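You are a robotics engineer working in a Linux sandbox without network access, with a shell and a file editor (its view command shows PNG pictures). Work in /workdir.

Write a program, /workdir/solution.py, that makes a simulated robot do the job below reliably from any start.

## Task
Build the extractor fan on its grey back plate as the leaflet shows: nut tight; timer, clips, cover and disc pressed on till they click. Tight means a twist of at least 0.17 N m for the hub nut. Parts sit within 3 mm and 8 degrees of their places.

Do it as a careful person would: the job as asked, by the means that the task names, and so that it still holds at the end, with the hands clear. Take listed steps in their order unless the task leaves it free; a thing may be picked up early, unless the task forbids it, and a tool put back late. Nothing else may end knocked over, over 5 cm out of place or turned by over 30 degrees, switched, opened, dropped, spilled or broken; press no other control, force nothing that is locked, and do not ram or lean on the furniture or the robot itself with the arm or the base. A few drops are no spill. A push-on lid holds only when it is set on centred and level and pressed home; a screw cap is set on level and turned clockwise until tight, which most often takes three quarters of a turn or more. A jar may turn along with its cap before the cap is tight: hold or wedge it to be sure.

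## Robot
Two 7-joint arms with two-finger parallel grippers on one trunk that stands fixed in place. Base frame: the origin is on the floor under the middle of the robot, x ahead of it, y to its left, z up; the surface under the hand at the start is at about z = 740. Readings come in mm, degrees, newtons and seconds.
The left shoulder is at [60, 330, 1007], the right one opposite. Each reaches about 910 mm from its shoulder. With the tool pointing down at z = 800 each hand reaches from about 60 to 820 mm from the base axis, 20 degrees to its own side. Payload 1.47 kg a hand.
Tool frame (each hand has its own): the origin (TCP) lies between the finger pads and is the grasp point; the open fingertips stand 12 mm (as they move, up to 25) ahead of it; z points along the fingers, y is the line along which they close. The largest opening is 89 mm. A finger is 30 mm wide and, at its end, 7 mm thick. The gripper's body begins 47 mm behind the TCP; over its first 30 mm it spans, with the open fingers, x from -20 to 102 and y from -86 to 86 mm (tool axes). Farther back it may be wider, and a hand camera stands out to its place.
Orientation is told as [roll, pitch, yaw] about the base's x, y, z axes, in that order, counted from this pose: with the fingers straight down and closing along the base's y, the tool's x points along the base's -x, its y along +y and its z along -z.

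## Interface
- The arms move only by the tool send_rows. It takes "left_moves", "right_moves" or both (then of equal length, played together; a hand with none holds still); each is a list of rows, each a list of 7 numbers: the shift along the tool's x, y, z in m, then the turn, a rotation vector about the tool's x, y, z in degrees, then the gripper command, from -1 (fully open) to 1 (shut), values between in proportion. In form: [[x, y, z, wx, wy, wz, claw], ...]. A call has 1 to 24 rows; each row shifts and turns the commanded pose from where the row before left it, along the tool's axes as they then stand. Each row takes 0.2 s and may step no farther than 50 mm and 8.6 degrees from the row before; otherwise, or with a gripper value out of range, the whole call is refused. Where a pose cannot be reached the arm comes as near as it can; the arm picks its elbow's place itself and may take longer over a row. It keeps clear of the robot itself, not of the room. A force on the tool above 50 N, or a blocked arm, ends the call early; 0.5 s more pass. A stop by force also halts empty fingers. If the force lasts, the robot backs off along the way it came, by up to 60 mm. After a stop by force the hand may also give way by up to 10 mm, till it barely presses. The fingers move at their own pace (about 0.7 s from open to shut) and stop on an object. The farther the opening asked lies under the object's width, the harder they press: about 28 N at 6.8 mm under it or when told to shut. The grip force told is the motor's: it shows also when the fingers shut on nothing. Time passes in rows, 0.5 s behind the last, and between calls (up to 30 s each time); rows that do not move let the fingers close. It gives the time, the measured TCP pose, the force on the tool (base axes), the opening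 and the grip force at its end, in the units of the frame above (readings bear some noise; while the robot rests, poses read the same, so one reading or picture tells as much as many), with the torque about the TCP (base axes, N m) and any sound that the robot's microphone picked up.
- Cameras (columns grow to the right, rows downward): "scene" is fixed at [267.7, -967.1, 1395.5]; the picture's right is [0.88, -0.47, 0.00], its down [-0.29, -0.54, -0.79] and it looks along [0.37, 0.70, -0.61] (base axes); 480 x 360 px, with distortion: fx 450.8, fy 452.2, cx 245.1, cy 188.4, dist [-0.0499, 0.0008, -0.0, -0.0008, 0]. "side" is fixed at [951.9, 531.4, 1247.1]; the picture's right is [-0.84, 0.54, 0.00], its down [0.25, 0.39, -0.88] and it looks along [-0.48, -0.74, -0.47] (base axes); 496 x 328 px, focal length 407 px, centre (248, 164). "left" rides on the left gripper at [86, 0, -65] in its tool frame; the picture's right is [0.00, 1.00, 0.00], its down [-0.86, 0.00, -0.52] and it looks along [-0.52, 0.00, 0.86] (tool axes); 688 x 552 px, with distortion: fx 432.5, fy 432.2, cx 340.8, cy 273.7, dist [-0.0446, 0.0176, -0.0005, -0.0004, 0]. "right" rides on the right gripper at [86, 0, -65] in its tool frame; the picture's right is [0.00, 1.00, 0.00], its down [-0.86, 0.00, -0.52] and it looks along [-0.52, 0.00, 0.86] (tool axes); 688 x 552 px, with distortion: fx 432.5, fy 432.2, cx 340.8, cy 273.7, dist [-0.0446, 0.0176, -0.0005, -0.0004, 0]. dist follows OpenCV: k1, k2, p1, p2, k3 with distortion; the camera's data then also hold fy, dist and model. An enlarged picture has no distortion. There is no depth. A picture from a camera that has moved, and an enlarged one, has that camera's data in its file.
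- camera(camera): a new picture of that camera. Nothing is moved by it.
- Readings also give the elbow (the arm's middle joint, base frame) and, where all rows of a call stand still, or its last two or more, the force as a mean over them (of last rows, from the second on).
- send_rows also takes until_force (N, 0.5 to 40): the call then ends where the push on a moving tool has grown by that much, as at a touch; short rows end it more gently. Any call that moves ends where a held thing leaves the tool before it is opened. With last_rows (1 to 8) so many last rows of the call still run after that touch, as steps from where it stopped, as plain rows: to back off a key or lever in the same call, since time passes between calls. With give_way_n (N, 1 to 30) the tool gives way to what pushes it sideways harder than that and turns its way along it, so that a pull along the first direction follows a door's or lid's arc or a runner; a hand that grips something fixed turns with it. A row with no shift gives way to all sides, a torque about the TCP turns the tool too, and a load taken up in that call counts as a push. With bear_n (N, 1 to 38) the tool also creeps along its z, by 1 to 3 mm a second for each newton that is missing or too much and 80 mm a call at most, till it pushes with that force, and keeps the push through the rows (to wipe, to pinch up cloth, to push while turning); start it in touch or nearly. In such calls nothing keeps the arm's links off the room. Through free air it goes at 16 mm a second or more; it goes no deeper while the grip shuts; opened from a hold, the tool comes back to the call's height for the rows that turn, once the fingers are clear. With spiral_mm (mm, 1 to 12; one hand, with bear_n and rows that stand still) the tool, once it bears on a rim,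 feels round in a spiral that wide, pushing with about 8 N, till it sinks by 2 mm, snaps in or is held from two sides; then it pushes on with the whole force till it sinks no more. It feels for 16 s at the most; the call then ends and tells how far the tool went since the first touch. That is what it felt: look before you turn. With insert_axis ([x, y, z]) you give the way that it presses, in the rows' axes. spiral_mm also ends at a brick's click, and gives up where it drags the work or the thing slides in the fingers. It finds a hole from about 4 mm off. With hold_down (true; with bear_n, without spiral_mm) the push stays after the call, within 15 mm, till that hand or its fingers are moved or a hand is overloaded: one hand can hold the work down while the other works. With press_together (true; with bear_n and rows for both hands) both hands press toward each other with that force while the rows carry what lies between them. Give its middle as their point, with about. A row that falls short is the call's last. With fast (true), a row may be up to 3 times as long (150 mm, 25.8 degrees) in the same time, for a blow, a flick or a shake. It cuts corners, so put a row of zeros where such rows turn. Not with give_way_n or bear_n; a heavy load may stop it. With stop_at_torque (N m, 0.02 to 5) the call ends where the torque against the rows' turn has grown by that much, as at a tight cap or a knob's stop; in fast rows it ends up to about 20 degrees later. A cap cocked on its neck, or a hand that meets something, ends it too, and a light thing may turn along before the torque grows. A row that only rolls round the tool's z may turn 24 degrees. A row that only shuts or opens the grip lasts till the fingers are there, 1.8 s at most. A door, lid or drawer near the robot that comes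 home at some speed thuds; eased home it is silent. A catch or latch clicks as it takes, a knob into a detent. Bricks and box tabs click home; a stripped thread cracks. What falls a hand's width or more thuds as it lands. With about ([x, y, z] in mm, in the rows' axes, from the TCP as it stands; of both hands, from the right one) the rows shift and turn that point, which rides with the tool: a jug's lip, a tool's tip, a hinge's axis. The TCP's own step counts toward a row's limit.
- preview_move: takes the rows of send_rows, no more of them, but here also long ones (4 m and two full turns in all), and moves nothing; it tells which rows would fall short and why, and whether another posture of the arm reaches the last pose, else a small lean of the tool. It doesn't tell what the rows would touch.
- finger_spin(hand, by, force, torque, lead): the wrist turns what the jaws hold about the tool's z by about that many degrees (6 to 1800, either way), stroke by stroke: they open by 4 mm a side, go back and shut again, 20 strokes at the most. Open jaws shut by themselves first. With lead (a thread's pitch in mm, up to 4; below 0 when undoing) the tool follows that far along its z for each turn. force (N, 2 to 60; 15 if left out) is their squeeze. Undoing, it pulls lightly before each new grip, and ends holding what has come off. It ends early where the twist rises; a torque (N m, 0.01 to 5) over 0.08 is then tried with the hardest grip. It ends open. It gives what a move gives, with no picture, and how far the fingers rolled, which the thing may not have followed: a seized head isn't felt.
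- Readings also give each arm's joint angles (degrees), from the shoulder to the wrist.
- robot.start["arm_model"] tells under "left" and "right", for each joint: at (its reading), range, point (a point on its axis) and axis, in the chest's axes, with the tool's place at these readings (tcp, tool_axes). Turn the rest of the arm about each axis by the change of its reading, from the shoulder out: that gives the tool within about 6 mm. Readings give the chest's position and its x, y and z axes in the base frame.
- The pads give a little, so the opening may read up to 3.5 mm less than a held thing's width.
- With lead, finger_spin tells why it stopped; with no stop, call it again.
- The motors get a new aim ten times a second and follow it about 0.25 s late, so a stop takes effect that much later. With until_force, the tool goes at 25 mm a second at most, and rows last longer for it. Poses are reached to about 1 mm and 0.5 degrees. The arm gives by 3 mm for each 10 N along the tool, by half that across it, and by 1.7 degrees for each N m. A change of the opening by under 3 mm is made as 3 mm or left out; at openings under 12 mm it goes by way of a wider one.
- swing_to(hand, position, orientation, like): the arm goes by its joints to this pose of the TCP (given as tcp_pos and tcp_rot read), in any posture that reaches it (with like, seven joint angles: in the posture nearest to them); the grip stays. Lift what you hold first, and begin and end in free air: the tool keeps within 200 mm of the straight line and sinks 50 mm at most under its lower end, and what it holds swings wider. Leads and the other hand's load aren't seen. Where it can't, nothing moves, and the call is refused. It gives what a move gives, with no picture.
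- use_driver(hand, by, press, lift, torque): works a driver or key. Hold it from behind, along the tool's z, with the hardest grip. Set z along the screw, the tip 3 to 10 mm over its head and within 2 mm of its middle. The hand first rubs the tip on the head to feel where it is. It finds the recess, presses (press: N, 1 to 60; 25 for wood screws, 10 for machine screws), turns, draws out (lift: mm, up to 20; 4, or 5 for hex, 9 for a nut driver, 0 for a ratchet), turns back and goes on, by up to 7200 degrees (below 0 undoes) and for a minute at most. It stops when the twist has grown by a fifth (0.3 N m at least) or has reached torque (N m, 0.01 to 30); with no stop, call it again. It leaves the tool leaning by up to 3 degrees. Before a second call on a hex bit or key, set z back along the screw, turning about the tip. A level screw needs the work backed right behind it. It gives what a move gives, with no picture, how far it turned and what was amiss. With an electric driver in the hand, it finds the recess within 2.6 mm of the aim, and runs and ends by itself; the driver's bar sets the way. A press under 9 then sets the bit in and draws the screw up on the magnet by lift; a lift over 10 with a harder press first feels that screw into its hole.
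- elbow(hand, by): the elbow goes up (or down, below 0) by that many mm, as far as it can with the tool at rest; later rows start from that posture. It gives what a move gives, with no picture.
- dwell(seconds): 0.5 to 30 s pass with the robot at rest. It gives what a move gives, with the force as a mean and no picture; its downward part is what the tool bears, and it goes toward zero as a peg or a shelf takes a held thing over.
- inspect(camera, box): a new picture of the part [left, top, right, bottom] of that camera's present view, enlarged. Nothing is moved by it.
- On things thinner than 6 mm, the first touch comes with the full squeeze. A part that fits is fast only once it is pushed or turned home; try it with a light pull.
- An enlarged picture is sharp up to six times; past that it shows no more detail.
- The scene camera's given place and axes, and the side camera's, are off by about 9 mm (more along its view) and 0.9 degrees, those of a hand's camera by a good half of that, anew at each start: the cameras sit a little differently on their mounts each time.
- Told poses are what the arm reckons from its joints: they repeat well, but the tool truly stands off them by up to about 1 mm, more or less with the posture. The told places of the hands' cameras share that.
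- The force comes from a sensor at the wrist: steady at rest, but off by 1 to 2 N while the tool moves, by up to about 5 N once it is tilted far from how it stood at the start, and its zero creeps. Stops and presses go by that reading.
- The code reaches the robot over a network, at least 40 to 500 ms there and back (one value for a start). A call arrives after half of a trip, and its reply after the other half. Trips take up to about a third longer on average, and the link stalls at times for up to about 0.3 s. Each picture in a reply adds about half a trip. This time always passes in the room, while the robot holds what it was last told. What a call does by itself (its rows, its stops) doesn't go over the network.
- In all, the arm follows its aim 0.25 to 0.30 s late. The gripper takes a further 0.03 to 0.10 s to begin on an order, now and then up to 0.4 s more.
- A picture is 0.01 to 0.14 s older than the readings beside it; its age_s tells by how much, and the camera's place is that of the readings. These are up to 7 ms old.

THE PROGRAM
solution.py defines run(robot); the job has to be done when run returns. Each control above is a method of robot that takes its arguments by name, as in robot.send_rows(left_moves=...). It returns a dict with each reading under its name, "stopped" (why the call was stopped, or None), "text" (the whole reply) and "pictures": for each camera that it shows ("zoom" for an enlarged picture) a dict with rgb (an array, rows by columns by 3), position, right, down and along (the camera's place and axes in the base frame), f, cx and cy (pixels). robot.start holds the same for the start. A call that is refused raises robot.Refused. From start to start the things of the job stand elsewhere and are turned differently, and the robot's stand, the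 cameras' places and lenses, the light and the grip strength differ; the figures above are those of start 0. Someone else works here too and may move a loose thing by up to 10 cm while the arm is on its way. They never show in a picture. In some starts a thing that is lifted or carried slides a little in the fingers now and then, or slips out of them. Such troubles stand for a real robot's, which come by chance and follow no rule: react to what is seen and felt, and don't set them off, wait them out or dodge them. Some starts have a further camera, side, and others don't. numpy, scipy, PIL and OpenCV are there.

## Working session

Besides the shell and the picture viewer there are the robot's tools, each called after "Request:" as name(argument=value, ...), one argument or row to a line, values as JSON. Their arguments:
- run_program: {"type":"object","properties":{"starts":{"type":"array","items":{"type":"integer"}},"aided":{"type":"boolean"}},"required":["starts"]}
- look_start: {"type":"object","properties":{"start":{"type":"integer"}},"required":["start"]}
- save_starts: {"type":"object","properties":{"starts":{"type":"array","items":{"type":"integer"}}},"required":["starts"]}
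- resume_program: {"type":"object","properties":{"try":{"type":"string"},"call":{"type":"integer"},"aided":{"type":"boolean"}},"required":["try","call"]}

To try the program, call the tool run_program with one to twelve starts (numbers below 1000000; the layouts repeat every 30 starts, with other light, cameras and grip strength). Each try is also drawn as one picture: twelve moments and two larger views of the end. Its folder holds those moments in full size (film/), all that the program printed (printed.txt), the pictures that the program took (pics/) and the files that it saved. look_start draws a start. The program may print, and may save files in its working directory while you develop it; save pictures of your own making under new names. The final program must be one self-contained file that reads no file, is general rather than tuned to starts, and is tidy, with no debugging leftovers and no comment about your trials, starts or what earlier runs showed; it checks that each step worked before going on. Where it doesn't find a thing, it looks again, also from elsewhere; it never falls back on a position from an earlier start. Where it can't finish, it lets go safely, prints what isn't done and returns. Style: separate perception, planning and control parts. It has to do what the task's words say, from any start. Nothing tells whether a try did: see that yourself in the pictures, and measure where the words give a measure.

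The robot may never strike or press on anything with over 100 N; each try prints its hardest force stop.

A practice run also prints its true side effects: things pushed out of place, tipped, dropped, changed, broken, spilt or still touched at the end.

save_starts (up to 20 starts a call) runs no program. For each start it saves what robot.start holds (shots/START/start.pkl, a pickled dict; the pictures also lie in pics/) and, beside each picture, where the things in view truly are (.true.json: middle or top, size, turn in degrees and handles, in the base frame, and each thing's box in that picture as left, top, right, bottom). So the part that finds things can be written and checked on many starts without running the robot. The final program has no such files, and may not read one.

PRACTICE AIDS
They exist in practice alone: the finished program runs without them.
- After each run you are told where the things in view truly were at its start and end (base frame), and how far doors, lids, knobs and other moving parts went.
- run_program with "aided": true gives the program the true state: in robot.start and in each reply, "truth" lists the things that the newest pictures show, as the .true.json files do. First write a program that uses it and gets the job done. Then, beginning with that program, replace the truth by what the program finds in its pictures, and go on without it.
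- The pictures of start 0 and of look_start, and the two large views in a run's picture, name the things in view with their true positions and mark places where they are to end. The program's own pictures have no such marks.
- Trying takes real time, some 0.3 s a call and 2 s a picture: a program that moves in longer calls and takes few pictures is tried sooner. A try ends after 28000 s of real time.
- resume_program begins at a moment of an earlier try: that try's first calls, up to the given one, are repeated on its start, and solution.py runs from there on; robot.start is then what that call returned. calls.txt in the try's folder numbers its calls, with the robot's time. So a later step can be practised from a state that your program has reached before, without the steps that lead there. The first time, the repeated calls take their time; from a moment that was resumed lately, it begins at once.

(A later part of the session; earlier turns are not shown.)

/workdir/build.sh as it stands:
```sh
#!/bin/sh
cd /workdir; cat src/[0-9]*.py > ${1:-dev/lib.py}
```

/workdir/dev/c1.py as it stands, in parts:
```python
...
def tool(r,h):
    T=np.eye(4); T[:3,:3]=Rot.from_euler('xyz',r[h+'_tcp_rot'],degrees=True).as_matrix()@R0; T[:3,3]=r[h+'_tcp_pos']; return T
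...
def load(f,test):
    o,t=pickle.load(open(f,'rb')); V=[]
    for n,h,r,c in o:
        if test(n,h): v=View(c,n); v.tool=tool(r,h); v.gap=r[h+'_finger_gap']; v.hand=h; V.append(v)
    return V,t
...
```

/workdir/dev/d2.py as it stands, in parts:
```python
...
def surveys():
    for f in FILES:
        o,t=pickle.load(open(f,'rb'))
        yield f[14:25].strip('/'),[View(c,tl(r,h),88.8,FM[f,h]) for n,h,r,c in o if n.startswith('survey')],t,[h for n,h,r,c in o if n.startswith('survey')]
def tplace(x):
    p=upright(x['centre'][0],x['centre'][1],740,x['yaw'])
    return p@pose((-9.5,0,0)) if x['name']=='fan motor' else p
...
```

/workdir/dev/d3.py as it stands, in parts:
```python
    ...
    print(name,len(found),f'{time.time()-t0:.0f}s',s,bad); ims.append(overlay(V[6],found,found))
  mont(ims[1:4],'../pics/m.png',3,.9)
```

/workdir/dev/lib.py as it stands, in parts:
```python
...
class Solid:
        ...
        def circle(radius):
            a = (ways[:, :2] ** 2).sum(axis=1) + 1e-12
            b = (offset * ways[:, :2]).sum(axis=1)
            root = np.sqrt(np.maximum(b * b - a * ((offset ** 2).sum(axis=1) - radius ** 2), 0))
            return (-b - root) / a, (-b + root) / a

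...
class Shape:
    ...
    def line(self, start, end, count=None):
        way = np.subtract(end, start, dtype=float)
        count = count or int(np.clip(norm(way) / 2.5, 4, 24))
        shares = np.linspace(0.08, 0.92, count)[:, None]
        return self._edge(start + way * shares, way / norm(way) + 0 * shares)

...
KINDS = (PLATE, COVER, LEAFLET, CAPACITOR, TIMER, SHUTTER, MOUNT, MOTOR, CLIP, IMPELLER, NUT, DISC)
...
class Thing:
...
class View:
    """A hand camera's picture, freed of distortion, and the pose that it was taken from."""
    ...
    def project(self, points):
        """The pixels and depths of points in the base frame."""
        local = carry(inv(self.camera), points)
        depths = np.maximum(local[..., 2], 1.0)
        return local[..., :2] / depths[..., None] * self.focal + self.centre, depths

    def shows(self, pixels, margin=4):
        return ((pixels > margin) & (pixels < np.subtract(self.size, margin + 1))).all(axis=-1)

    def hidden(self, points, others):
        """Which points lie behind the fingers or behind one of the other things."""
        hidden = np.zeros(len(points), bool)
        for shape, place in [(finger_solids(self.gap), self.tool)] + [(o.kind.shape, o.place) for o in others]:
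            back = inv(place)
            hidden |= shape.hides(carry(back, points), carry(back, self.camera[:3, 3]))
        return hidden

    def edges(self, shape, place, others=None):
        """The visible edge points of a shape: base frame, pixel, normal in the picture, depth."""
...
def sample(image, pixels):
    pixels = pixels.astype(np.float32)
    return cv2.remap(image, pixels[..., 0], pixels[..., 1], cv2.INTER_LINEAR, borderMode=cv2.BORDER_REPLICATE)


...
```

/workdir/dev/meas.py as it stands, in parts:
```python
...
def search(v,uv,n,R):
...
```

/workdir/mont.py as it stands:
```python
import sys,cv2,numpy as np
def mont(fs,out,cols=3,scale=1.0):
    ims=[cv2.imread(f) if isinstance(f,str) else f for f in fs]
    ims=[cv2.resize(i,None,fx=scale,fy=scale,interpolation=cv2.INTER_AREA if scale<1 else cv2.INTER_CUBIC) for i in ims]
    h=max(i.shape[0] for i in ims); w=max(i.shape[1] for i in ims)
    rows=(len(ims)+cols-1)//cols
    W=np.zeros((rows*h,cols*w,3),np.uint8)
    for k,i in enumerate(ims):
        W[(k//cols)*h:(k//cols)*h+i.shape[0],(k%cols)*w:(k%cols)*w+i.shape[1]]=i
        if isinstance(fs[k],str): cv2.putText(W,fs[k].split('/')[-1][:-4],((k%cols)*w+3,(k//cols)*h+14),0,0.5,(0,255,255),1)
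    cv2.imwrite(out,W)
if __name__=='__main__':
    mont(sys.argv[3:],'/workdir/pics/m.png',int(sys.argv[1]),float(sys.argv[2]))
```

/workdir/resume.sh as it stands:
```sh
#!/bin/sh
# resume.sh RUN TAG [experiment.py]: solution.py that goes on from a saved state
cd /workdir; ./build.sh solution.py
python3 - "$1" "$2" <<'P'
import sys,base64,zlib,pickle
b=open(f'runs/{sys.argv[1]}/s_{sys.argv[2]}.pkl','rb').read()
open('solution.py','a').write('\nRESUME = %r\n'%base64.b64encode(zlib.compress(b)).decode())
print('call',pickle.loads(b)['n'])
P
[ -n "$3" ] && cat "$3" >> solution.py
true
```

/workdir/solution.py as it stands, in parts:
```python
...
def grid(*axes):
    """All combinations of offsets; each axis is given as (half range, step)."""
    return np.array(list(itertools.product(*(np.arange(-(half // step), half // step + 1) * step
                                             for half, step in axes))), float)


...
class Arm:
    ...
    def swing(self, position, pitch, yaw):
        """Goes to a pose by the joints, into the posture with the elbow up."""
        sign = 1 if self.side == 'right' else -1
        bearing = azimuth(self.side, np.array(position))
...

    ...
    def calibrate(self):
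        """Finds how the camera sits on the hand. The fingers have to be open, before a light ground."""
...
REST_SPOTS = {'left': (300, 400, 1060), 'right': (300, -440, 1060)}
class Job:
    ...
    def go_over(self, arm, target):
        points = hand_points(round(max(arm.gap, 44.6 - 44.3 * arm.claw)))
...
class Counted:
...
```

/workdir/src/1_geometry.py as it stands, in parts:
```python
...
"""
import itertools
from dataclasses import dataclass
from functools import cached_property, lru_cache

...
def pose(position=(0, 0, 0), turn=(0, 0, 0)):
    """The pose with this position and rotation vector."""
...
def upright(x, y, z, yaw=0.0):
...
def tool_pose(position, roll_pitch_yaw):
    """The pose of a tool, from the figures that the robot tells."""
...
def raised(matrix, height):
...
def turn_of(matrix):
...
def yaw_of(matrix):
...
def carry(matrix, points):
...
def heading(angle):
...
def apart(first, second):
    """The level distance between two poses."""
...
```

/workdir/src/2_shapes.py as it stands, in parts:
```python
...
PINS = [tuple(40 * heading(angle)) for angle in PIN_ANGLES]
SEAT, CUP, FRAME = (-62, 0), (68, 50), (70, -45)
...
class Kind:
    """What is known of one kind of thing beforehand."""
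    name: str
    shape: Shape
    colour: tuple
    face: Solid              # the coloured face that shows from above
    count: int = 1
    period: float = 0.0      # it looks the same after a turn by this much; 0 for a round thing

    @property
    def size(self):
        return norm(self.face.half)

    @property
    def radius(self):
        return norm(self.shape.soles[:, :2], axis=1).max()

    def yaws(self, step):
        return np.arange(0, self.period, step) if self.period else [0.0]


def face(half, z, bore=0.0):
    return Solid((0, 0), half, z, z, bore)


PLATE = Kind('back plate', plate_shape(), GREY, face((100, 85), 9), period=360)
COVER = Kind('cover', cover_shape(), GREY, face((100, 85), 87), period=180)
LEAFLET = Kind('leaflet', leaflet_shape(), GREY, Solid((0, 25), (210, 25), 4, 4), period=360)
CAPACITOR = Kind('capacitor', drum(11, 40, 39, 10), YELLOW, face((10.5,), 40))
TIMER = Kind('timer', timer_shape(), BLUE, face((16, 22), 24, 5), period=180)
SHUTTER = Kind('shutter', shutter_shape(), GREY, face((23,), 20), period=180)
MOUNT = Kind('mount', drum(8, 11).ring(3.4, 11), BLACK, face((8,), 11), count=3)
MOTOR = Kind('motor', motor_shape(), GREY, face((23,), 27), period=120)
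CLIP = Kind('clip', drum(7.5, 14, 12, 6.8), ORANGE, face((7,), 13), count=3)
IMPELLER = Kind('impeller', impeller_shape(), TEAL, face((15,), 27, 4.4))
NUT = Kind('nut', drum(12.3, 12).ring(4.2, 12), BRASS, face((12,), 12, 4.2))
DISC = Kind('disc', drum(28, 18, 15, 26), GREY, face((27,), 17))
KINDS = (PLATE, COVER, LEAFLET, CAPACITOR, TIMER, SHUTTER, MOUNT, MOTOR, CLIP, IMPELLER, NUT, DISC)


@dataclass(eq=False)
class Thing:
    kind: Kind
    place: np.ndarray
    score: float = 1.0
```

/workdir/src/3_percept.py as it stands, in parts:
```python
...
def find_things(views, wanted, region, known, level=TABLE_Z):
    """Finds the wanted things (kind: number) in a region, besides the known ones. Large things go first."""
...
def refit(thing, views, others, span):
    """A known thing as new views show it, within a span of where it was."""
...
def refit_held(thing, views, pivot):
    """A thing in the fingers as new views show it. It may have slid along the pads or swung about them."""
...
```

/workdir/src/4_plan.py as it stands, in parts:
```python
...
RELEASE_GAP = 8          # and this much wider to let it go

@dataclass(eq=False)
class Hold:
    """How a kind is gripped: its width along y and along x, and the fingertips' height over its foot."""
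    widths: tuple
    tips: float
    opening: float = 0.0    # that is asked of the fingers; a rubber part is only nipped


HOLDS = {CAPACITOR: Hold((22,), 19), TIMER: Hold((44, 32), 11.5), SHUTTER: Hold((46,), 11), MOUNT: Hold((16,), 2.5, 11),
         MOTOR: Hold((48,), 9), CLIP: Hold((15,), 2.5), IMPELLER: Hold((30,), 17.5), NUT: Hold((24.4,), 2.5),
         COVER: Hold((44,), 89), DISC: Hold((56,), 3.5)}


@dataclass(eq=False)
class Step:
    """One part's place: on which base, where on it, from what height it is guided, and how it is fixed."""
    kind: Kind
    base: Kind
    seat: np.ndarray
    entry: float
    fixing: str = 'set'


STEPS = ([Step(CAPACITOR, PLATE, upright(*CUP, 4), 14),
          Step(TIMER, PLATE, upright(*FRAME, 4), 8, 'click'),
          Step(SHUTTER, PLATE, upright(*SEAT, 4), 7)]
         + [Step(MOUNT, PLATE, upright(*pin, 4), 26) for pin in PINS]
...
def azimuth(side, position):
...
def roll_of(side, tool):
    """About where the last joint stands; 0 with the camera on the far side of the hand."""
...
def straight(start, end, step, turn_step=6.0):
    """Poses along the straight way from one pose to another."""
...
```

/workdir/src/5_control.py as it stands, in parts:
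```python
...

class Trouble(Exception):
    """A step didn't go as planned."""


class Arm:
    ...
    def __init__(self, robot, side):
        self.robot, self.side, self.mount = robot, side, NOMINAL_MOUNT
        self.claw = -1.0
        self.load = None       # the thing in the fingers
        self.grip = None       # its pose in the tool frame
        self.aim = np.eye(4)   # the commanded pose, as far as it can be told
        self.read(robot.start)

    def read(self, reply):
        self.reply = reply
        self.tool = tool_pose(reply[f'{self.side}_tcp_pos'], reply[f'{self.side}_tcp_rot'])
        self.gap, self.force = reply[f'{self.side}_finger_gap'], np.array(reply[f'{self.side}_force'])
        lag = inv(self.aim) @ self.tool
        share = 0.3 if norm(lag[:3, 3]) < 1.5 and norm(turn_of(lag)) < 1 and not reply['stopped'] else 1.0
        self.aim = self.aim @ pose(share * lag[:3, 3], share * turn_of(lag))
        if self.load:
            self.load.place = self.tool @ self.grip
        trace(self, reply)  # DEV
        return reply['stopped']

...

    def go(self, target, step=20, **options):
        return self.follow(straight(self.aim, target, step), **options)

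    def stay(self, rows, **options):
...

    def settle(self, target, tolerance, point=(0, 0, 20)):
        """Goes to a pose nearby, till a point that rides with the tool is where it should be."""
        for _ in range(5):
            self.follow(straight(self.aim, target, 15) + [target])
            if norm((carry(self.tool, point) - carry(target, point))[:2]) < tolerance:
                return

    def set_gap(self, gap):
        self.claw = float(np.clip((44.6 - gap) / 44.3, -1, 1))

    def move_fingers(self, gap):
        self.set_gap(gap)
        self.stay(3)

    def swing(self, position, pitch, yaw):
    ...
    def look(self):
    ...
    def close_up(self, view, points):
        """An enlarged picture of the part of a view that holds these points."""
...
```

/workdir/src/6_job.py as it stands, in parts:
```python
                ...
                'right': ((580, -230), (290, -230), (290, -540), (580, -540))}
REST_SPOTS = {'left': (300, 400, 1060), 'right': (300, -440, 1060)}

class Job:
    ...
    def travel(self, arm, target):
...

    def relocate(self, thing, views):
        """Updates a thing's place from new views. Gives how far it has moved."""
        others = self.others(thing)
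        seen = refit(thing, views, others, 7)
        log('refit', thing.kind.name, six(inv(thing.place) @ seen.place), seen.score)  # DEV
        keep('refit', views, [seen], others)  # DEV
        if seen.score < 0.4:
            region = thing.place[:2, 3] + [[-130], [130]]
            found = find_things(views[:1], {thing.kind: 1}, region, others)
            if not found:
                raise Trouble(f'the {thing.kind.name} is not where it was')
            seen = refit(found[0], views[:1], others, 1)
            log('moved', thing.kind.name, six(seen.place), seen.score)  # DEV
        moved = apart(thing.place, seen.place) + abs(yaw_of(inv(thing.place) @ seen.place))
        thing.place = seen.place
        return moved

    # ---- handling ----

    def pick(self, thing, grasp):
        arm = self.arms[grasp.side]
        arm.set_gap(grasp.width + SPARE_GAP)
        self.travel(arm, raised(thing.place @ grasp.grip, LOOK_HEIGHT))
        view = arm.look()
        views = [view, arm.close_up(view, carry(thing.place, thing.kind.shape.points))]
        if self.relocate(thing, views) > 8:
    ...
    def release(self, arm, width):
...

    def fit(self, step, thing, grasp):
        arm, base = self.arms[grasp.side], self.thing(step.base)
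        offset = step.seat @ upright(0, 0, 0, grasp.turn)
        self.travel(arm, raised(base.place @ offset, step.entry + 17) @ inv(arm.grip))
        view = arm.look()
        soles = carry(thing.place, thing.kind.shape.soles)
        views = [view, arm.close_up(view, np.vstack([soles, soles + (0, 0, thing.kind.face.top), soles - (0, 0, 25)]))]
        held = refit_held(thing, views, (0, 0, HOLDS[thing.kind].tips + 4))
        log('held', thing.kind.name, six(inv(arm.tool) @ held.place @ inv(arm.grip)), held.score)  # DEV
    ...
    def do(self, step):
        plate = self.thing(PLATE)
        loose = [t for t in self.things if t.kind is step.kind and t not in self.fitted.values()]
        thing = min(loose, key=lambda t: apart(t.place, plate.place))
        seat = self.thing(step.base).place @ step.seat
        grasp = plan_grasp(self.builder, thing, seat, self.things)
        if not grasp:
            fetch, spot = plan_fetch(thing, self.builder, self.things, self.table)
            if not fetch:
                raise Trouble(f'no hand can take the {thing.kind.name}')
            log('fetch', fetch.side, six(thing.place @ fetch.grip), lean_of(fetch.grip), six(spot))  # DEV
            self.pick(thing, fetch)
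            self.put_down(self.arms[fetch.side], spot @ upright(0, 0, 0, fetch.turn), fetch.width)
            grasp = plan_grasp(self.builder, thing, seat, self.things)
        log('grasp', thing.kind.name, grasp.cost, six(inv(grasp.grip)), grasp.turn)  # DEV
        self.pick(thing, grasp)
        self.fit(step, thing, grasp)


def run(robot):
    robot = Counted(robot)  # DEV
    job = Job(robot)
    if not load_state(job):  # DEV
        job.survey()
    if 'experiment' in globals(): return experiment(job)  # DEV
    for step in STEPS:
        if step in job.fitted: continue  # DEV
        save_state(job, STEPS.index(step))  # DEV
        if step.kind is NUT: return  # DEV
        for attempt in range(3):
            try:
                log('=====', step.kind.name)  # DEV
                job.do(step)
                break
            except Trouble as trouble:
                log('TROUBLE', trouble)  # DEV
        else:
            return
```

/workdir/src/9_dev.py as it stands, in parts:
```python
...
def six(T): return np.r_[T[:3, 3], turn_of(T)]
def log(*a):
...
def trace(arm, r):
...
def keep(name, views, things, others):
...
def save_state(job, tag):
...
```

```bash
cd /workdir; python3 - <<'E'
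s=open('src/5_control.py').read()
a=s.index("    def read(self, reply):"); b=s.index("    def go(self, target")
s=s[:a]+'''    @property
    def holding(self):
        return self.gap > 6 and self.squeeze > 2.5

    @property
    def roll(self):
        return roll_of(self.side, self.aim)

    def read(self, reply, straining=False):
        """Takes in a reply. Unless the arm strains against something, its aim is about where it stands."""
        self.tool = tool_pose(reply[f'{self.side}_tcp_pos'], reply[f'{self.side}_tcp_rot'])
        self.gap, self.squeeze = reply[f'{self.side}_finger_gap'], reply[f'{self.side}_grip_force']
        self.force, self.twist = np.array(reply[f'{self.side}_force']), reply[f'{self.side}_wrist_torque'][2]
        self.clicked |= bool(re.search(r'heard:.*(snap|click)', reply['text']))
        if reply['stopped'] or not straining:
            lag = inv(self.aim) @ self.tool
            share = 0.3 if norm(lag[:3, 3]) < 1.5 and norm(turn_of(lag)) < 1 and not reply['stopped'] else 1.0
            self.aim = self.aim @ pose(share * lag[:3, 3], share * turn_of(lag))
        if self.load:
            self.load.place = self.tool @ self.grip
        trace(self, reply)  # DEV
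        return reply['stopped']

    def follow(self, poses, straining=False, **options):
        """Goes through the poses, a row for each. Gives the reason if it is stopped on the way."""
        for first in range(0, len(poses), 24):
            some = poses[first:first + 24]
            steps = [inv(a) @ b for a, b in zip([poses[first - 1] if first else self.aim] + some, some)]
            rows = np.round([[*step[:3, 3] / 1000, *turn_of(step), self.claw] for step in steps], 7).tolist()
            self.aim = some[-1]
            stopped = self.read(self.robot.send_rows(**{f'{self.side}_moves': rows}, **options), straining)
            if self.load and not self.holding:
                raise Trouble(f'the {self.load.kind.name} has slipped out of the fingers')
            if stopped:
                return stopped
        return None

'''+s[b:]
a=s.index("    def settle("); b=s.index("    def set_gap(")
s=s[:a]+'''    def settle(self, target, tolerance, points=((0, 0, 20),)):
        """Goes to a pose nearby, till points that ride with the tool are where they should be."""
        for _ in range(5):
            self.follow(straight(self.aim, target, 15) + [target])
            if norm((carry(self.tool, points) - carry(target, points))[:, :2], axis=1).max() < tolerance:
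                return

    def leaning(self, start, force, depth):
        """The aim that pushes straight down from a start: under a push the arm gives way up and outward."""
        return pose((*-GIVE_OUTWARD * force * heading(azimuth(self.side, start[:3, 3])), -depth)) @ start

    def press(self, travel):
        """Pushes down harder and harder till it clicks, then eases off. Gives whether it clicked."""
        start, top, depth, push = self.aim, self.tool[2, 3], 0.0, 0.0
        for _ in range(12):
            if self.clicked or push > MOST_PUSH - 2 or top - self.tool[2, 3] > travel + 3:
                break
            wanted = min(push + 11, MOST_PUSH)
            depth += GIVE_UPWARD * (wanted - push)
            if self.follow([self.leaning(start, wanted, depth)] * 3, straining=True):
                break
            push = norm(self.force)
        self.go(raised(start, self.tool[2, 3] - top), 5)
        return self.clicked

    def turn(self, by, pace=24, **options):
        """Rolls the tool about its own axis, clockwise as seen from behind."""
        return self.follow(straight(self.aim, self.aim @ pose(turn=(0, 0, by / 2)), 1, pace)
                           + straight(self.aim @ pose(turn=(0, 0, by / 2)), self.aim @ pose(turn=(0, 0, by)), 1, pace),
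                           **options)

'''+s[b:]
s=s.replace('''class Trouble(Exception):''','''GIVE_UPWARD, GIVE_OUTWARD = 0.3, 0.1     # how far the arm gives for each newton of a downward push
MOST_PUSH = 47


class Trouble(Exception):''').replace("======\n\n\nGIVE","======\n\nGIVE")
s=s.replace('''        self.read(robot.start)
''','''        self.clicked = False   # whether a click has been heard since this was last cleared
        self.read(robot.start)
''')
s=s.replace('''    def move_fingers(self, gap):
        self.set_gap(gap)
        self.stay(3)
''','''    def move_fingers(self, gap):
        self.set_gap(gap)
        self.stay(2)
''')
open('src/5_control.py','w').write(s)
s=open('src/1_geometry.py').read()
s=s.replace("import itertools\n","import itertools\nimport re\n")
open('src/1_geometry.py','w').write(s)

s=open('src/4_plan.py').read()
a=s.index("@dataclass(eq=False)\nclass Step"); b=s.index("@dataclass\nclass Grasp")
s=s[:a]+'''@dataclass(eq=False)
class Step:
    """One part's place: on which base, where on it, and how it is fixed."""
    kind: Kind
    base: Kind
    seat: np.ndarray
    entry: float           # at this height over its seat it meets its pin or rim
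    rest: float = 0.0      # and down to this height it slides freely
    fixing: str = 'set'


STEPS = ([Step(CAPACITOR, PLATE, upright(*CUP, 4), 14),
          Step(TIMER, PLATE, upright(*FRAME, 4.5), 7.5, 4.7, 'click'),
          Step(SHUTTER, PLATE, upright(*SEAT, 4), 7)]
         + [Step(MOUNT, PLATE, upright(*pin, 4), 26) for pin in PINS]
         + [Step(MOTOR, PLATE, upright(0, 0, 15), 15)]
         + [Step(CLIP, PLATE, upright(*pin, 19), 11, 1.8, 'click') for pin in PINS]
         + [Step(IMPELLER, MOTOR, upright(0, 0, 28), 38),
            Step(NUT, MOTOR, upright(0, 0, 55), 11, 7, 'screw'),
            Step(COVER, PLATE, upright(0, 0, 4), 9, 4, 'click'),
            Step(DISC, COVER, upright(0, 0, 88), 14, 4, 'click')])
PITCH = 1.25             # of the nut's thread
TIGHT = 0.24             # N m; the leaflet's 0.17 with a margin


'''+s[b:]
s=s.replace("NUT: Hold((24.4,), 2.5)","NUT: Hold((24.4,), 4)")
open('src/4_plan.py','w').write(s)

s=open('src/6_job.py').read()
a=s.index("    def relocate("); b=s.index("    # ---- handling")
s=s[:a]+'''    def shift(self, thing, place):
        """Notes a thing's new place. What is fitted on the plate goes along with it."""
        if thing.kind is PLATE:
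            for part in self.fitted.values():
                part.place = place @ inv(thing.place) @ part.place
        thing.place = place

    def relocate(self, thing, views, span=7):
        """Updates a thing's place from new views. Gives how far it has moved."""
        others = self.others(thing)
        seen = refit(thing, views, others, span)
        log('refit', thing.kind.name, six(inv(thing.place) @ seen.place), seen.score)  # DEV
        keep('refit', views, [seen], others)  # DEV
        if seen.score < 0.4:
            region = thing.place[:2, 3] + [[-130], [130]]
            others = self.others(thing, *self.fitted.values()) if thing.kind is PLATE else others
            found = find_things(views[:1], {thing.kind: 1}, region, others, thing.place[2, 3])
            if not found:
                raise Trouble(f'the {thing.kind.name} is not where it was')
            seen = refit(found[0], views[:1], others, 1)
            log('moved', thing.kind.name, six(seen.place), seen.score)  # DEV
        moved = apart(thing.place, seen.place) + abs(yaw_of(inv(thing.place) @ seen.place))
        self.shift(thing, seen.place)
        return moved

'''+s[b:]
a=s.index("    def fit("); b=s.index("    def do(")
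s=s[:a]+'''    def line_up(self, arm, step, turn):
        """Brings the held part over its seat and looks at both. Gives the seat."""
        thing, base = arm.load, self.thing(step.base)
        offset = step.seat @ upright(0, 0, 0, turn)
        self.travel(arm, raised(base.place @ offset, step.entry + 17) @ inv(arm.grip))
        view = arm.look()
        soles = carry(thing.place, thing.kind.shape.soles)
        views = [view, arm.close_up(view, np.vstack([soles, soles + (0, 0, thing.kind.face.top), soles - (0, 0, 25)]))]
        held = refit_held(thing, views, (0, 0, HOLDS[thing.kind].tips + 4))
        log('held', thing.kind.name, six(inv(arm.tool) @ held.place @ inv(arm.grip)), held.score)  # DEV
        keep('held', views, [held], [])  # DEV
        arm.grip, thing.place = inv(arm.tool) @ held.place, held.place
        if step.base is MOTOR:
            self.relocate(self.thing(PLATE), views)
            self.relocate(base, views, 3)
        elif step.kind is not COVER:
            self.relocate(base, views)
        return base.place @ offset

    def lower(self, arm, step, seat):
        """Lowers the held part till it bears on something. Gives its height over the seat."""
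        thing = arm.load
        guided = thing.kind.shape.soles if thing.kind.period else [(0, 0, 0)]
        arm.settle(raised(seat, step.entry + 3) @ inv(arm.grip), 0.55, carry(arm.grip, guided))
        log('over seat', six(inv(seat) @ thing.place))  # DEV
        for force in (5, 12):
            arm.go(raised(seat, step.rest - 4) @ inv(arm.grip), 3, until_force=force)
            log('down', six(inv(seat) @ thing.place))  # DEV
            height = thing.place[2, 3] - seat[2, 3]
            if not step.rest + 2 < height < step.entry - 2:
                break
        return height

    def screw_down(self, arm, width):
        """Runs the nut down its thread, stroke by stroke, and tightens it."""
        level, turned, full = arm.aim[2, 3], 0.0, STEPS[11].rest / PITCH * 360
        arm.load = None
        for stroke in range(16):
            before = arm.roll
            arm.go(raised(arm.aim, -1.5), straining=True)
            seated = arm.turn(STROKE - before, 24 if turned < full - 560 else 7, stop_at_torque=0.08)
            turned += arm.roll - before
            log('stroke', stroke, turned)  # DEV
            if seated and arm.roll < STROKE - 50 and self.tighten(arm):
                return True
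            arm.move_fingers(width + RELEASE_GAP)
            arm.turn(-STROKE - arm.roll)
            arm.go(raised(arm.aim, level + 1 - min(turned, full) / 360 * PITCH - arm.aim[2, 3]))
            arm.move_fingers(0)
        return False

    def tighten(self, arm):
        """Twists the nut home, and presses on it so that the plate doesn't turn along."""
        start = arm.aim
        arm.follow([arm.leaning(start, 11, 11 * GIVE_UPWARD)] * 2, straining=True)
        for _ in range(14):
            arm.follow([arm.aim @ pose(turn=(0, 0, 3))] * 2, straining=True)
            if arm.twist >= TIGHT:
                return True
        return False

    def fit(self, step, thing, grasp):
        arm = self.arms[grasp.side]
        seat = self.line_up(arm, step, grasp.turn)
        save_state(self, 'over' + step.kind.name)  # DEV
        arm.clicked = False
        height = self.lower(arm, step, seat)
        if height > (step.rest + step.entry) / 2:
            raise Trouble(f'the {thing.kind.name} does not go into its place')
        if step.fixing == 'click':
            arm.press(step.rest)
            log('pressed', six(inv(seat) @ thing.place))  # DEV
        if step.fixing == 'screw':
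            self.screw_down(arm, grasp.width)
        self.release(arm, grasp.width)
        thing.place = seat
        self.fitted[step] = thing
        view = arm.look()
        if step.kind not in (COVER, DISC):
            self.relocate(self.thing(PLATE), [view])
        keep('done', [view], [thing], self.others(thing))  # DEV

'''+s[b:]
s=s.replace("REST_SPOTS = {","STROKE = 120     # the wrist turns the nut this far to either side of the middle of its range\nREST_SPOTS = {")
s=s.replace("        if step.kind is NUT: return  # DEV\n","")
s=s.replace("""                log('TROUBLE', trouble)  # DEV
""","""                log('TROUBLE', trouble)  # DEV
                if any(a.load for a in job.arms.values()): return  # DEV
""")
s=s.replace("""        log('grasp', thing.kind.name""","""        if step.kind is COVER:
            arm = self.arms[self.builder]
            self.travel(arm, raised(seat @ upright(0, 0, 0, grasp.turn), 40) @ grasp.grip)
            view = arm.look()
            self.relocate(plate, [view])
        log('grasp', thing.kind.name""")
open('src/6_job.py','w').write(s)
E
./resume.sh 017_start1 11
```

```text
call 251
```

Request:
resume_program(
  try="017_start1",
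  call=251,
)

```text
start 1: the program ran to its end; ended at 544 s after 96 calls; force stops 0; side effects: none; picture: runs/021_start1/film.png
truly, at the start (base frame, mm): fan back plate middle [358.0, -197.0, 755.0], turned 6.0 degrees; motor mount middle [477.0, -59.0, 745.0], turned -155.0 degrees; motor mount middle [239.0, 64.0, 745.0], turned -125.0 degrees; motor mount middle [375.0, -37.0, 745.0], turned -38.0 degrees; fan motor middle [578.0, -166.0, 773.0], turned 80.0 degrees; impeller middle [542.0, 118.0, 753.0], turned -2.0 degrees; draught shutter middle [379.0, 158.0, 750.0], turned 38.0 degrees; capacitor middle [414.0, 82.0, 760.0], turned 177.0 degrees; push clip middle [328.0, -32.0, 747.0], turned -21.0 degrees; push clip middle [455.0, 185.0, 747.0], turned -117.0 degrees; push clip middle [426.0, 5.0, 747.0], turned -177.0 degrees; hub nut middle [271.0, 147.0, 746.0], turned -67.0 degrees; timer module middle [289.0, 232.0, 752.0], turned -19.0 degrees; grille cover middle [568.0, -525.0, 791.0], turned 173.0 degrees; trim disc middle [629.0, -296.0, 749.0], turned 0.0 degrees; leaflet middle [793.0, -39.0, 873.0], turned -96.0 degrees
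truly, at the end (base frame, mm): fan back plate middle [366.0, -191.0, 755.0], turned 5.0 degrees; motor mount middle [343.0, -158.0, 749.0], turned -166.0 degrees; motor mount middle [349.0, -227.0, 749.0], turned 144.0 degrees; motor mount middle [406.0, -187.0, 749.0], turned -88.0 degrees; fan motor middle [360.0, -182.0, 788.0], turned 124.0 degrees; impeller middle [366.0, -191.0, 796.0], turned -29.0 degrees; draught shutter middle [304.0, -196.0, 754.0], turned 6.0 degrees; capacitor middle [429.0, -135.0, 764.0], turned 151.0 degrees; push clip middle [406.0, -187.0, 766.0], turned -61.0 degrees; push clip middle [349.0, -227.0, 766.0], turned -93.0 degrees; push clip middle [343.0, -158.0, 766.0], turned 67.0 degrees; hub nut middle [366.0, -191.0, 816.0], turned -110.0 degrees; timer module middle [440.0, -229.0, 757.0], turned 5.0 degrees; grille cover middle [568.0, -525.0, 791.0], turned 173.0 degrees; trim disc middle [629.0, -296.0, 749.0], turned 0.0 degrees
```

```bash
cd /workdir; sed -n '/^stroke 6/,$p' runs/021*/log.txt | sed 's/stopped in row \([0-9]*\) ([a-z]* hand): the \([a-z]*\).*/STOP\1 \2/; s/  */ /g; s/\[ /[/g; s/ j \[[^]]*\]//' | grep -v '^keep' | cut -c1-170
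```

```text
stroke 6 1557.6
 . 470.3 r [366. -191.2 841.1] [0.1 0.1 84.5] F [-0.1 0. 0. ] T 0.0 g 32.0 0.0
 . 473.3 r [366.2 -191.4 841.3] [0.1 -0.2 -35.6] F [-0.2 0. 0.1] T -0.01 g 32.0 0.0
 . 474.1 r [365.9 -191.4 841.2] [0.1 -0.2 -35.8] F [-0.1 0.2 0. ] T 0.0 g 32.0 0.0
 . 475.4 r [366.1 -191.2 841.3] [0.1 -0.2 -35.4] F [0.7 0.7 -0.1] T -0.01 g 24.8 27.6
 . 476.2 r [366.1 -191.2 841.3] [0. -0.2 -35.4] F [-0.6 -0.2 2.7] T 0.0 g 24.8 27.9
 . 483.3 r [365.5 -190.8 840.7] [-0.1 0.1 164.3] F [-0.5 -0.8 2.7] T 0.02 g 24.8 27.5
 . 486.3 r [365.7 -191. 840.5] [-0.2 0. 84.3] F [0.4 -0.2 0.1] T -0.02 g 24.8 28.0
stroke 7 1797.68
 . 487.5 r [365.7 -191. 840.5] [-0.2 0. 84.3] F [-0.1 0.2 -0.1] T -0.01 g 31.6 0.2
 . 490.7 r [365.7 -191. 840. ] [-0.1 0. -35.4] F [-0.1 0. -0.1] T 0.0 g 31.6 0.0
 . 491.5 r [365.9 -191. 841.1] [-0.1 0. -35.6] F [-0.4 0. 0.1] T 0.0 g 31.6 0.0
 . 492.8 r [365.9 -191.1 841.1] [0. 0. -35.6] F [-0.2 -0.4 -0.1] T 0.0 g 24.1 27.9
 . 493.6 r [365.9 -191. 841.1] [0. 0. -35.6] F [-1.1 -0.8 2.5] T 0.0 g 24.1 27.9
 . 500.2 r [366.3 -191.4 840.4] [0.1 0.1 164.5] F [-1. -1.2 2.9] T 0.02 g 24.1 27.9
 . 503.3 r [366.2 -191.6 840.1] [0.1 0.1 84.4] F [-1.3 -0.3 3. ] T 0.02 g 24.1 27.8
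stroke 8 2037.66
 . 504.5 r [366.2 -191.6 840. ] [0.1 0.1 84.4] F [-0.2 0.1 -0.1] T 0.0 g 32.0 0.0
 . 507.1 r [365.9 -191. 839.3] [0. 0. -35.7] F [0.2 0.2 -0.1] T -0.01 g 32.0 0.1
 . 508.0 r [365.9 -191. 840.4] [0. 0. -36.] F [0.1 0. 0.2] T -0.01 g 32.0 0.1
 . 509.2 r [366. -191. 840.5] [0. 0. -36.] F [0. 0. -0.1] T -0.01 g 24.8 27.8
 . 510.1 r [366. -190.9 840.4] [0. 0. -35.9] F [-1.9 -1.8 5.6] T 0.0 g 24.8 28.1
 . 514.9 r [366.2 -190.6 840. ] [0. 0.1 -154.1] F [0.1 0.4 0.3] T -0.08 g 24.8 27.8 STOP19 torque
stroke 9 2156.0
 . 516.0 r [366.2 -190.6 840. ] [0. 0.2 -154. ] F [-1.8 -0.3 6.7] T -0.06 g 24.8 27.7
 . 517.0 r [366.5 -190.5 840. ] [0. 0.4 -156.5] F [-0.9 0.2 6.5] T 0.17 g 24.8 27.7
 . 518.0 r [366.6 -190.5 839.8] [0. 0.3 -159.7] F [1.3 0.4 5.3] T 0.1 g 24.8 28.2
 . 519.1 r [366.5 -190.5 839.6] [-0.3 0.3 -162.7] F [0.1 -1.8 6. ] T 0.17 g 24.8 28.0
 . 520.1 r [366.5 -190.3 839.3] [-0.1 0.5 -165.6] F [1.5 -0.1 5.5] T 0.11 g 24.8 28.2
 . 521.2 r [366.5 -190.3 839.1] [0. 0.6 -168.8] F [0.6 -1.2 6.3] T 0.11 g 24.8 28.0
 . 522.2 r [366.3 -190.5 838.9] [-0.1 0.2 -171.9] F [-0.2 0.9 4.5] T 0.09 g 24.8 28.1
 . 523.2 r [366.2 -190.5 838.8] [-0.2 0.3 -174.5] F [-0.1 0.6 4.4] T 0.08 g 24.4 27.8
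 . 524.3 r [366.3 -190.4 838.6] [0. 0.1 -177.9] F [-0.4 0.2 4.1] T 0.01 g 24.1 27.7
 . 525.3 r [366.2 -190.5 838.5] [-0.1 0.3 179.3] F [0. 0.7 4.2] T 0.17 g 23.7 28.1
 . 526.4 r [366.1 -190.5 838.4] [-0.2 0.5 176.6] F [0. 0.1 4.3] T 0.26 g 24.1 27.7
 . 528.0 r [366.1 -190.5 838.4] [-0.2 0.5 176.5] F [-0.1 0.3 0.1] T 0.0 g 32.0 0.0
 . 529.5 r [365.4 -191. 891.7] [-0.2 0. 176. ] F [0. -0.1 -0.1] T 0.0 g 32.0 0.0
 . 530.5 r [365.4 -191. 891.3] [-0.1 0. 176. ] F [-0.3 0. 0.1] T 0.0 g 32.0 0.0
refit back plate [1.66 2.04 -0.08 0. 0. -2.4 ] 0.41
state 12 338
===== cover
 . 532.6 r [365.1 -189.3 896.2] [-0.1 0. -176.1] F [-0.1 0.2 -0.1] T -0.01 g 32.0 0.0
 . 533.7 r [365.1 -189.4 896.2] [-0.1 0. -176.1] F [0.1 -0.2 0.1] T -0.01 g 32.0 0.1
refit back plate [-0.4 0.4 0.02 0. 0. -0.29] 0.38
TROUBLE the back plate is not where it was
===== cover
 . 537.6 r [365.1 -189.4 896.2] [-0.1 0. -176.1] F [-0.1 0. -0.1] T 0.0 g 32.0 0.0
 . 538.7 r [365.1 -189.4 896.2] [-0.1 0. -176.1] F [-0.2 -0.3 0.3] T -0.01 g 32.0 0.0
refit back plate [-0.43 0.37 0.03 0. 0. -0.3 ] 0.38
TROUBLE the back plate is not where it was
===== cover
 . 542.7 r [365.3 -189. 897.1] [-0.1 0. -176.1] F [0.2 -0.1 0.1] T -0.01 g 32.0 0.1
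 . 543.8 r [365.2 -189. 897. ] [-0.1 0. -176.1] F [0. 0. -0.1] T 0.0 g 32.0 0.0
refit back plate [-0.31 0.8 0.08 0. 0. -0.28] 0.37
TROUBLE the back plate is not where it was
```

```bash
cd /workdir; R=runs/021_start1; ls $R/*.jpg; grep -m3 -A1 -E "^over seat|^stroke 0" $R/log.txt | cut -c1-120; head -c 900 shots/1/pics/*right*.true.json; python3 mont.py 2 1.3 $R/k005_refit_plate.jpg $R/k007_refit_plate.jpg
```

```text
runs/021_start1/k001_refit_nut.jpg
runs/021_start1/k002_held_nut.jpg
runs/021_start1/k003_refit_plate.jpg
runs/021_start1/k004_refit_motor.jpg
runs/021_start1/k005_refit_plate.jpg
runs/021_start1/k006_done_nut.jpg
runs/021_start1/k007_refit_plate.jpg
runs/021_start1/k008_refit_plate.jpg
runs/021_start1/k009_refit_plate.jpg
over seat [-0.15 -0.5  13.9   0.01  0.19 -0.16]
   . 398.6 r [ 365.8 -190.8  846.3] [   0.1    0.  -159.1] F [-0.2  0.   0.3] T 0.01 g 24.8 27.9 j [-53. -26.  23.] stop
--
stroke 0 116.49
   . 402.6 r [ 365.9 -190.9  844.3] [ 0.1  0.3 84.3] F [-0.2  0.1 -0.4] T 0.0 g 32.0 0.1 j [-32. -13. 130.]
{"time_s": 0.0, "things": [{"name": "fan back plate", "centre": [358.0, -197.0, 755.0], "size": [200.0, 170.0, 30.0], "yaw": 6.0, "tilt": 0, "foot_top_z": [740.0, 770.0], "box": [202, -10, 439, 182]}, {"name": "motor mount", "centre": [477.0, -59.0, 745.0], "size": [16.0, 16.0, 11.0], "yaw": -155.0, "tilt": 0, "foot_top_z": [740.0, 751.0], "box": [470, 185, 491, 206]}, {"name": "motor mount", "centre": [239.0, 64.0, 745.0], "size": [16.0, 16.0, 11.0], "yaw": -125.0, "tilt": 0, "foot_top_z": [740.0, 751.0]}, {"name": "motor mount", "centre": [375.0, -37.0, 745.0], "size": [16.0, 16.0, 11.0], "yaw": -38.0, "tilt": 0, "foot_top_z": [740.0, 751.0], "box": [516, 61, 543, 85]}, {"name": "fan motor", "centre": [578.0, -166.0, 773.0], "size": [77.0, 86.0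, 66.0], "yaw": 80.0, "tilt": 0, "foot_top_z": [740.0, 806.0], "box": [316, 244, 395, 327]}, {"name": "impeller", "centre": [542.0, 118.0, 753.0
```

View /workdir/pics/m.png

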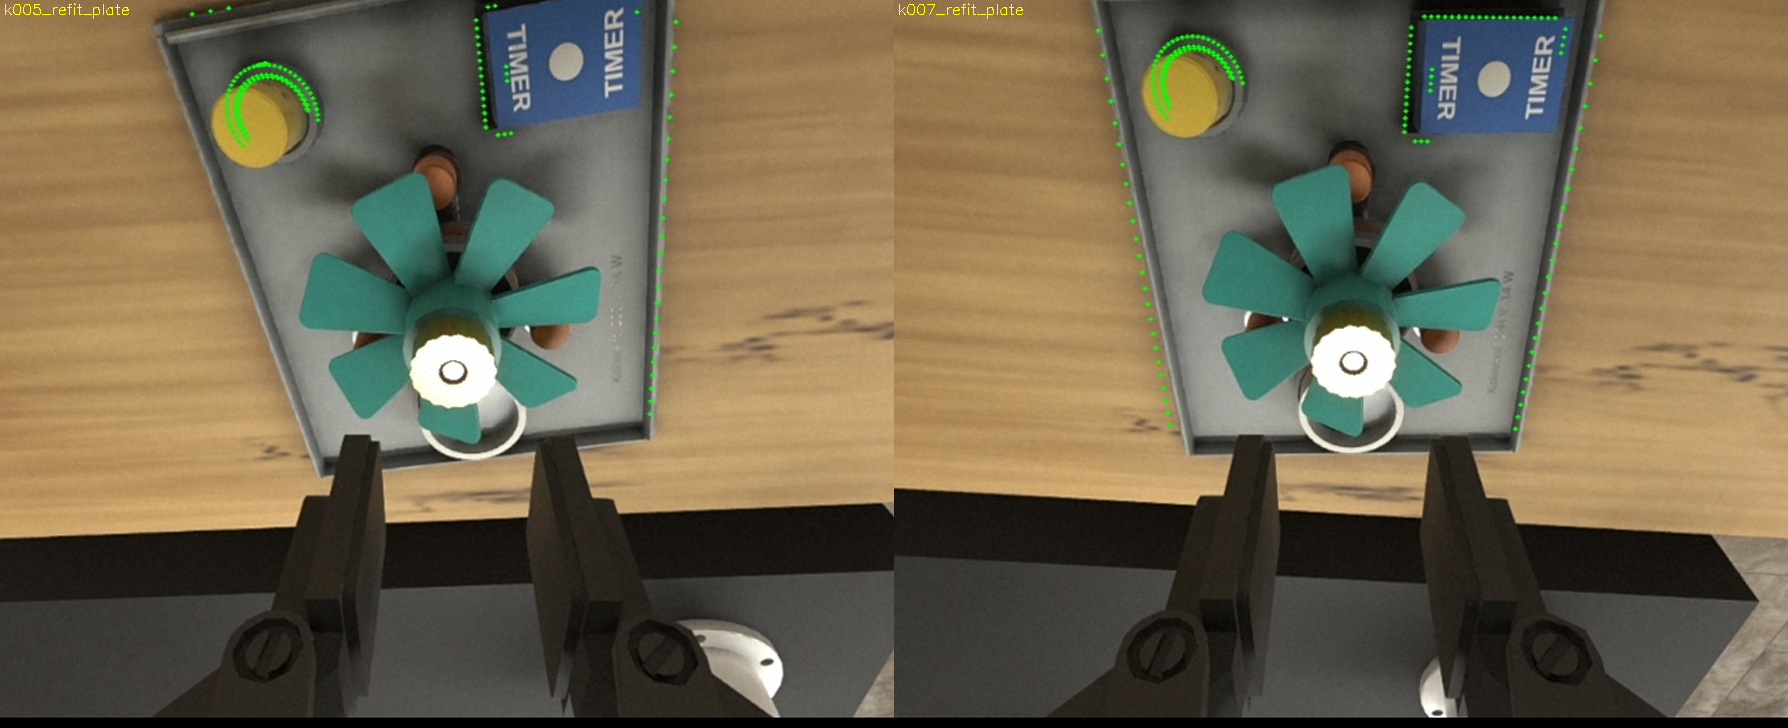

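```bash
cd /workdir; ./build.sh; cat > dev/d5.py <<'E'
import sys,glob,pickle; sys.path.insert(0,'..')
from lib import *
import lib
from mont import mont
K={k.name:k for k in KINDS}
def load(f):
    V,T,O=pickle.load(open(f,'rb')); views=[]
    for j,fo,c,tool,gap,cam in V:
        views.append(View(dict(rgb=cv2.imdecode(j,1),f=fo,cx=c[0],cy=c[1]),tool,gap,inv(tool)@cam))
    return views,[Thing(K[n],p) for n,p in T],[Thing(K[n],p) for n,p in O]
def pk(j): return j[:j.rindex('/')+5]+'.pkl'
def overlay(v,things,others=()):
    im=v.rgb[...,::-1].copy()
    for t in things:
        for u in v.edges(t.kind.shape,t.place,[o for o in others if o is not t])[1]: cv2.circle(im,(int(u[0]*16),int(u[1]*16)),14,(0,255,0),-1,cv2.LINE_AA,4)
    return im
if __name__=='__main__':
    D=np.arange(-10,5,.1); Z=np.arange(-1,18,.1); H=np.zeros((2,len(Z),len(D))); N=np.zeros(2)
    from d2 import surveys,tplace
    L=[]
    for j in sorted(glob.glob('../runs/01[567]*/k0[012]*_refit_plate.jpg')):
        V,T,O=load(pk(j)); L+=[(v,T[0].place) for v in V]
    for name,V,t,_ in surveys():
        x=[x for x in t if x['name']=='fan back plate'][0]
        for v in V:
            if v.shows(v.project(tplace(x)[:3,3])[0],60):
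                p=refit(Thing(PLATE,tplace(x)),[v],[],4)
                if p.score>.5: L.append((v,p.place))
    print(len(L))
    for v,P in L:
        g=np.sqrt(sum((cv2.Sobel(v.tone,cv2.CV_32F,*o)**2).sum(2) for o in((1,0),(0,1))))/8
        for ax in(0,1):
          for s in(-1,1):
            for a in np.linspace(-.85,.85,12):
                d,z=np.meshgrid(D,Z); p=np.zeros(d.shape+(3,)); p[...,ax]=s*((100,85)[ax]+d); p[...,1-ax]=a*(100,85)[1-ax]; p[...,2]=z
                q=carry(P,p); uv=v.project(q)[0]
                if not v.shows(uv).all() or v.hidden(q[[0,-1,0,-1],[0,0,-1,-1]],[]).any(): continue
                e=carry(inv(P),v.camera[:3,3]); out=int(s*e[ax]>(100,85)[ax])
                H[out]+=np.minimum(sample(g,uv),8); N[out]+=1
    print(N); ims=[]
    for h in (H[0]/N[0],H[1]/N[1],H[0]/N[0]+H[1]/N[1]):
        im=cv2.applyColorMap((255*(h-h.min())/np.ptp(h)).astype(np.uint8)[::-1],cv2.COLORMAP_JET); im=cv2.resize(im,None,fx=4,fy=4)
        for d in range(-10,5): cv2.putText(im,str(d),(int((d+10)*40)-5,750),0,.45,(255,255,255)); cv2.line(im,(int((d+10)*40),0),(int((d+10)*40),730),(255,255,255),1) if d%2==0 else 0
        for z in range(0,18,2): cv2.putText(im,str(z),(0,int(760-(z+1)*40)),0,.45,(255,255,255)); cv2.line(im,(20,int(760-(z+1)*40)),(600,int(760-(z+1)*40)),(255,255,255),1)
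        ims.append(im)
    mont(ims,'../pics/m.png',3,1)
E
cd dev; time python3 d5.py
```

```text
68
[1182.  426.]
real	0m11.572s
user	0m11.302s
sys	0m0.718s
```

View /workdir/pics/m.png

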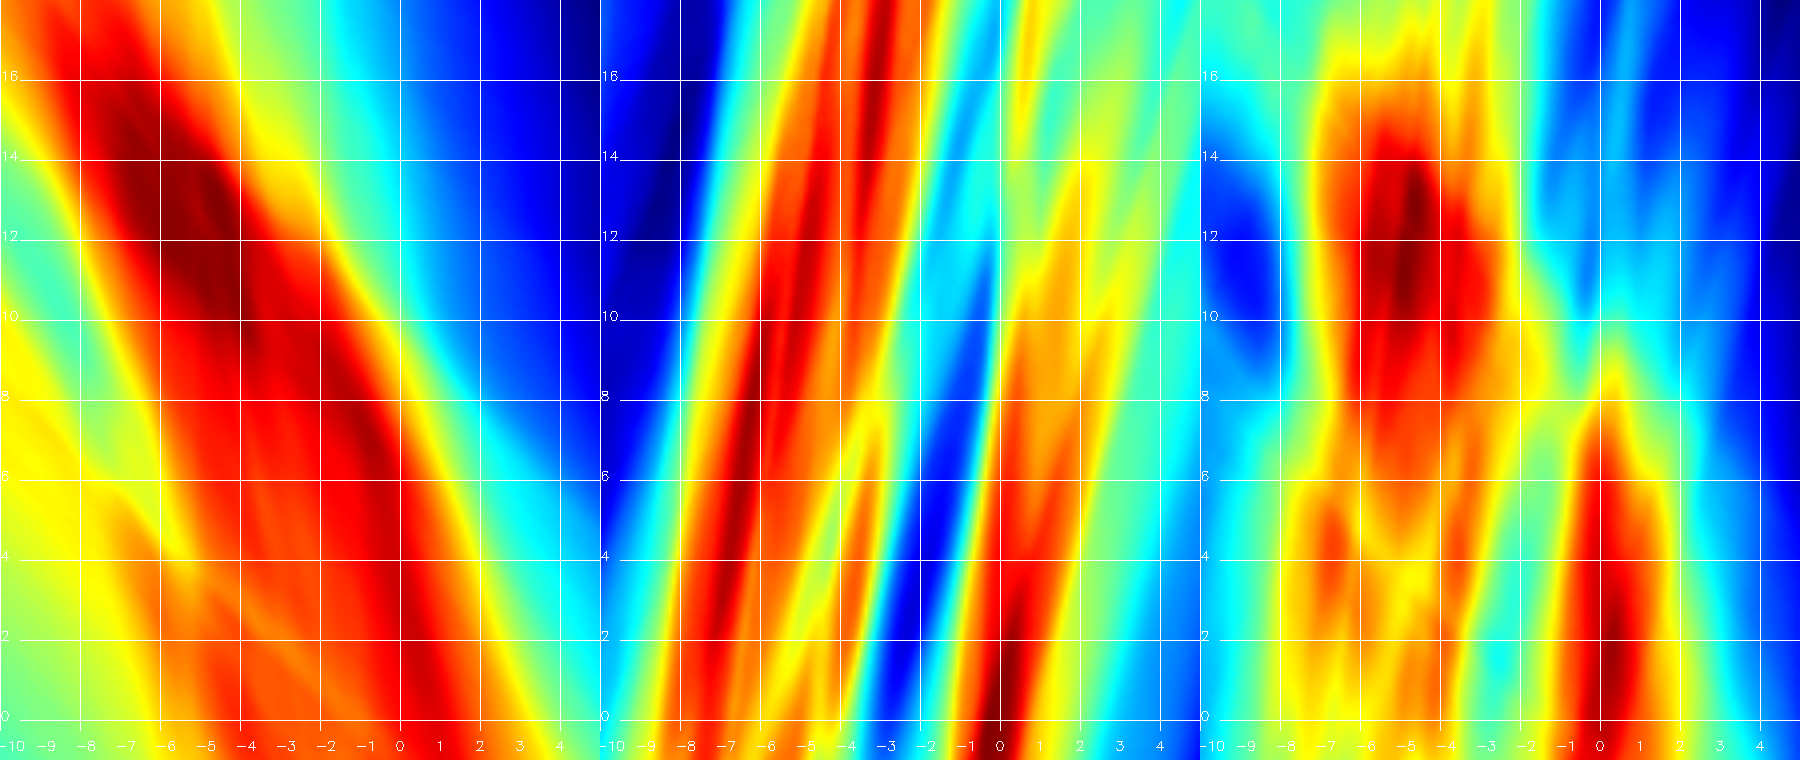

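```bash
cd /workdir; ./build.sh solution.py; cat >> solution.py <<'E'
def run(robot):
    job = Job(Counted(robot)); arm = job.arms['right']
    job.things = [Thing(PLATE, upright(358, -197, 740, 6)), Thing(COVER, upright(568, -525, 740, 173))]
    job.arms['left'].swing(REST_SPOTS['left'], 0, 180)
    arm.swing((400, -230, 1000), 31, 180); arm.calibrate()
    P = job.things[0]
    for corner, pitch, yaw, back in (((100, -85, 8), 0, 186, 0), ((100, -85, 8), 0, 96, 0), ((100, -85, 8), -22, 186, 0), ((100, 0, 8), 0, 186, 0), ((0, -85, 8), -20, 96, 0)):
        c = carry(P.place, corner); T = tool_pose((0, 0, 0), (0, pitch, yaw))
        T[:3, 3] = c - T[:3, :3] @ np.array([-22, 0, 75.])
        job.go_over(arm, T)
        v = arm.look(); z = arm.close_up(v, c + grid((12, 12), (12, 12), (0, 1)))
        keep('corner', [v, z], [P], [])
E
```

```text
(no output)
```

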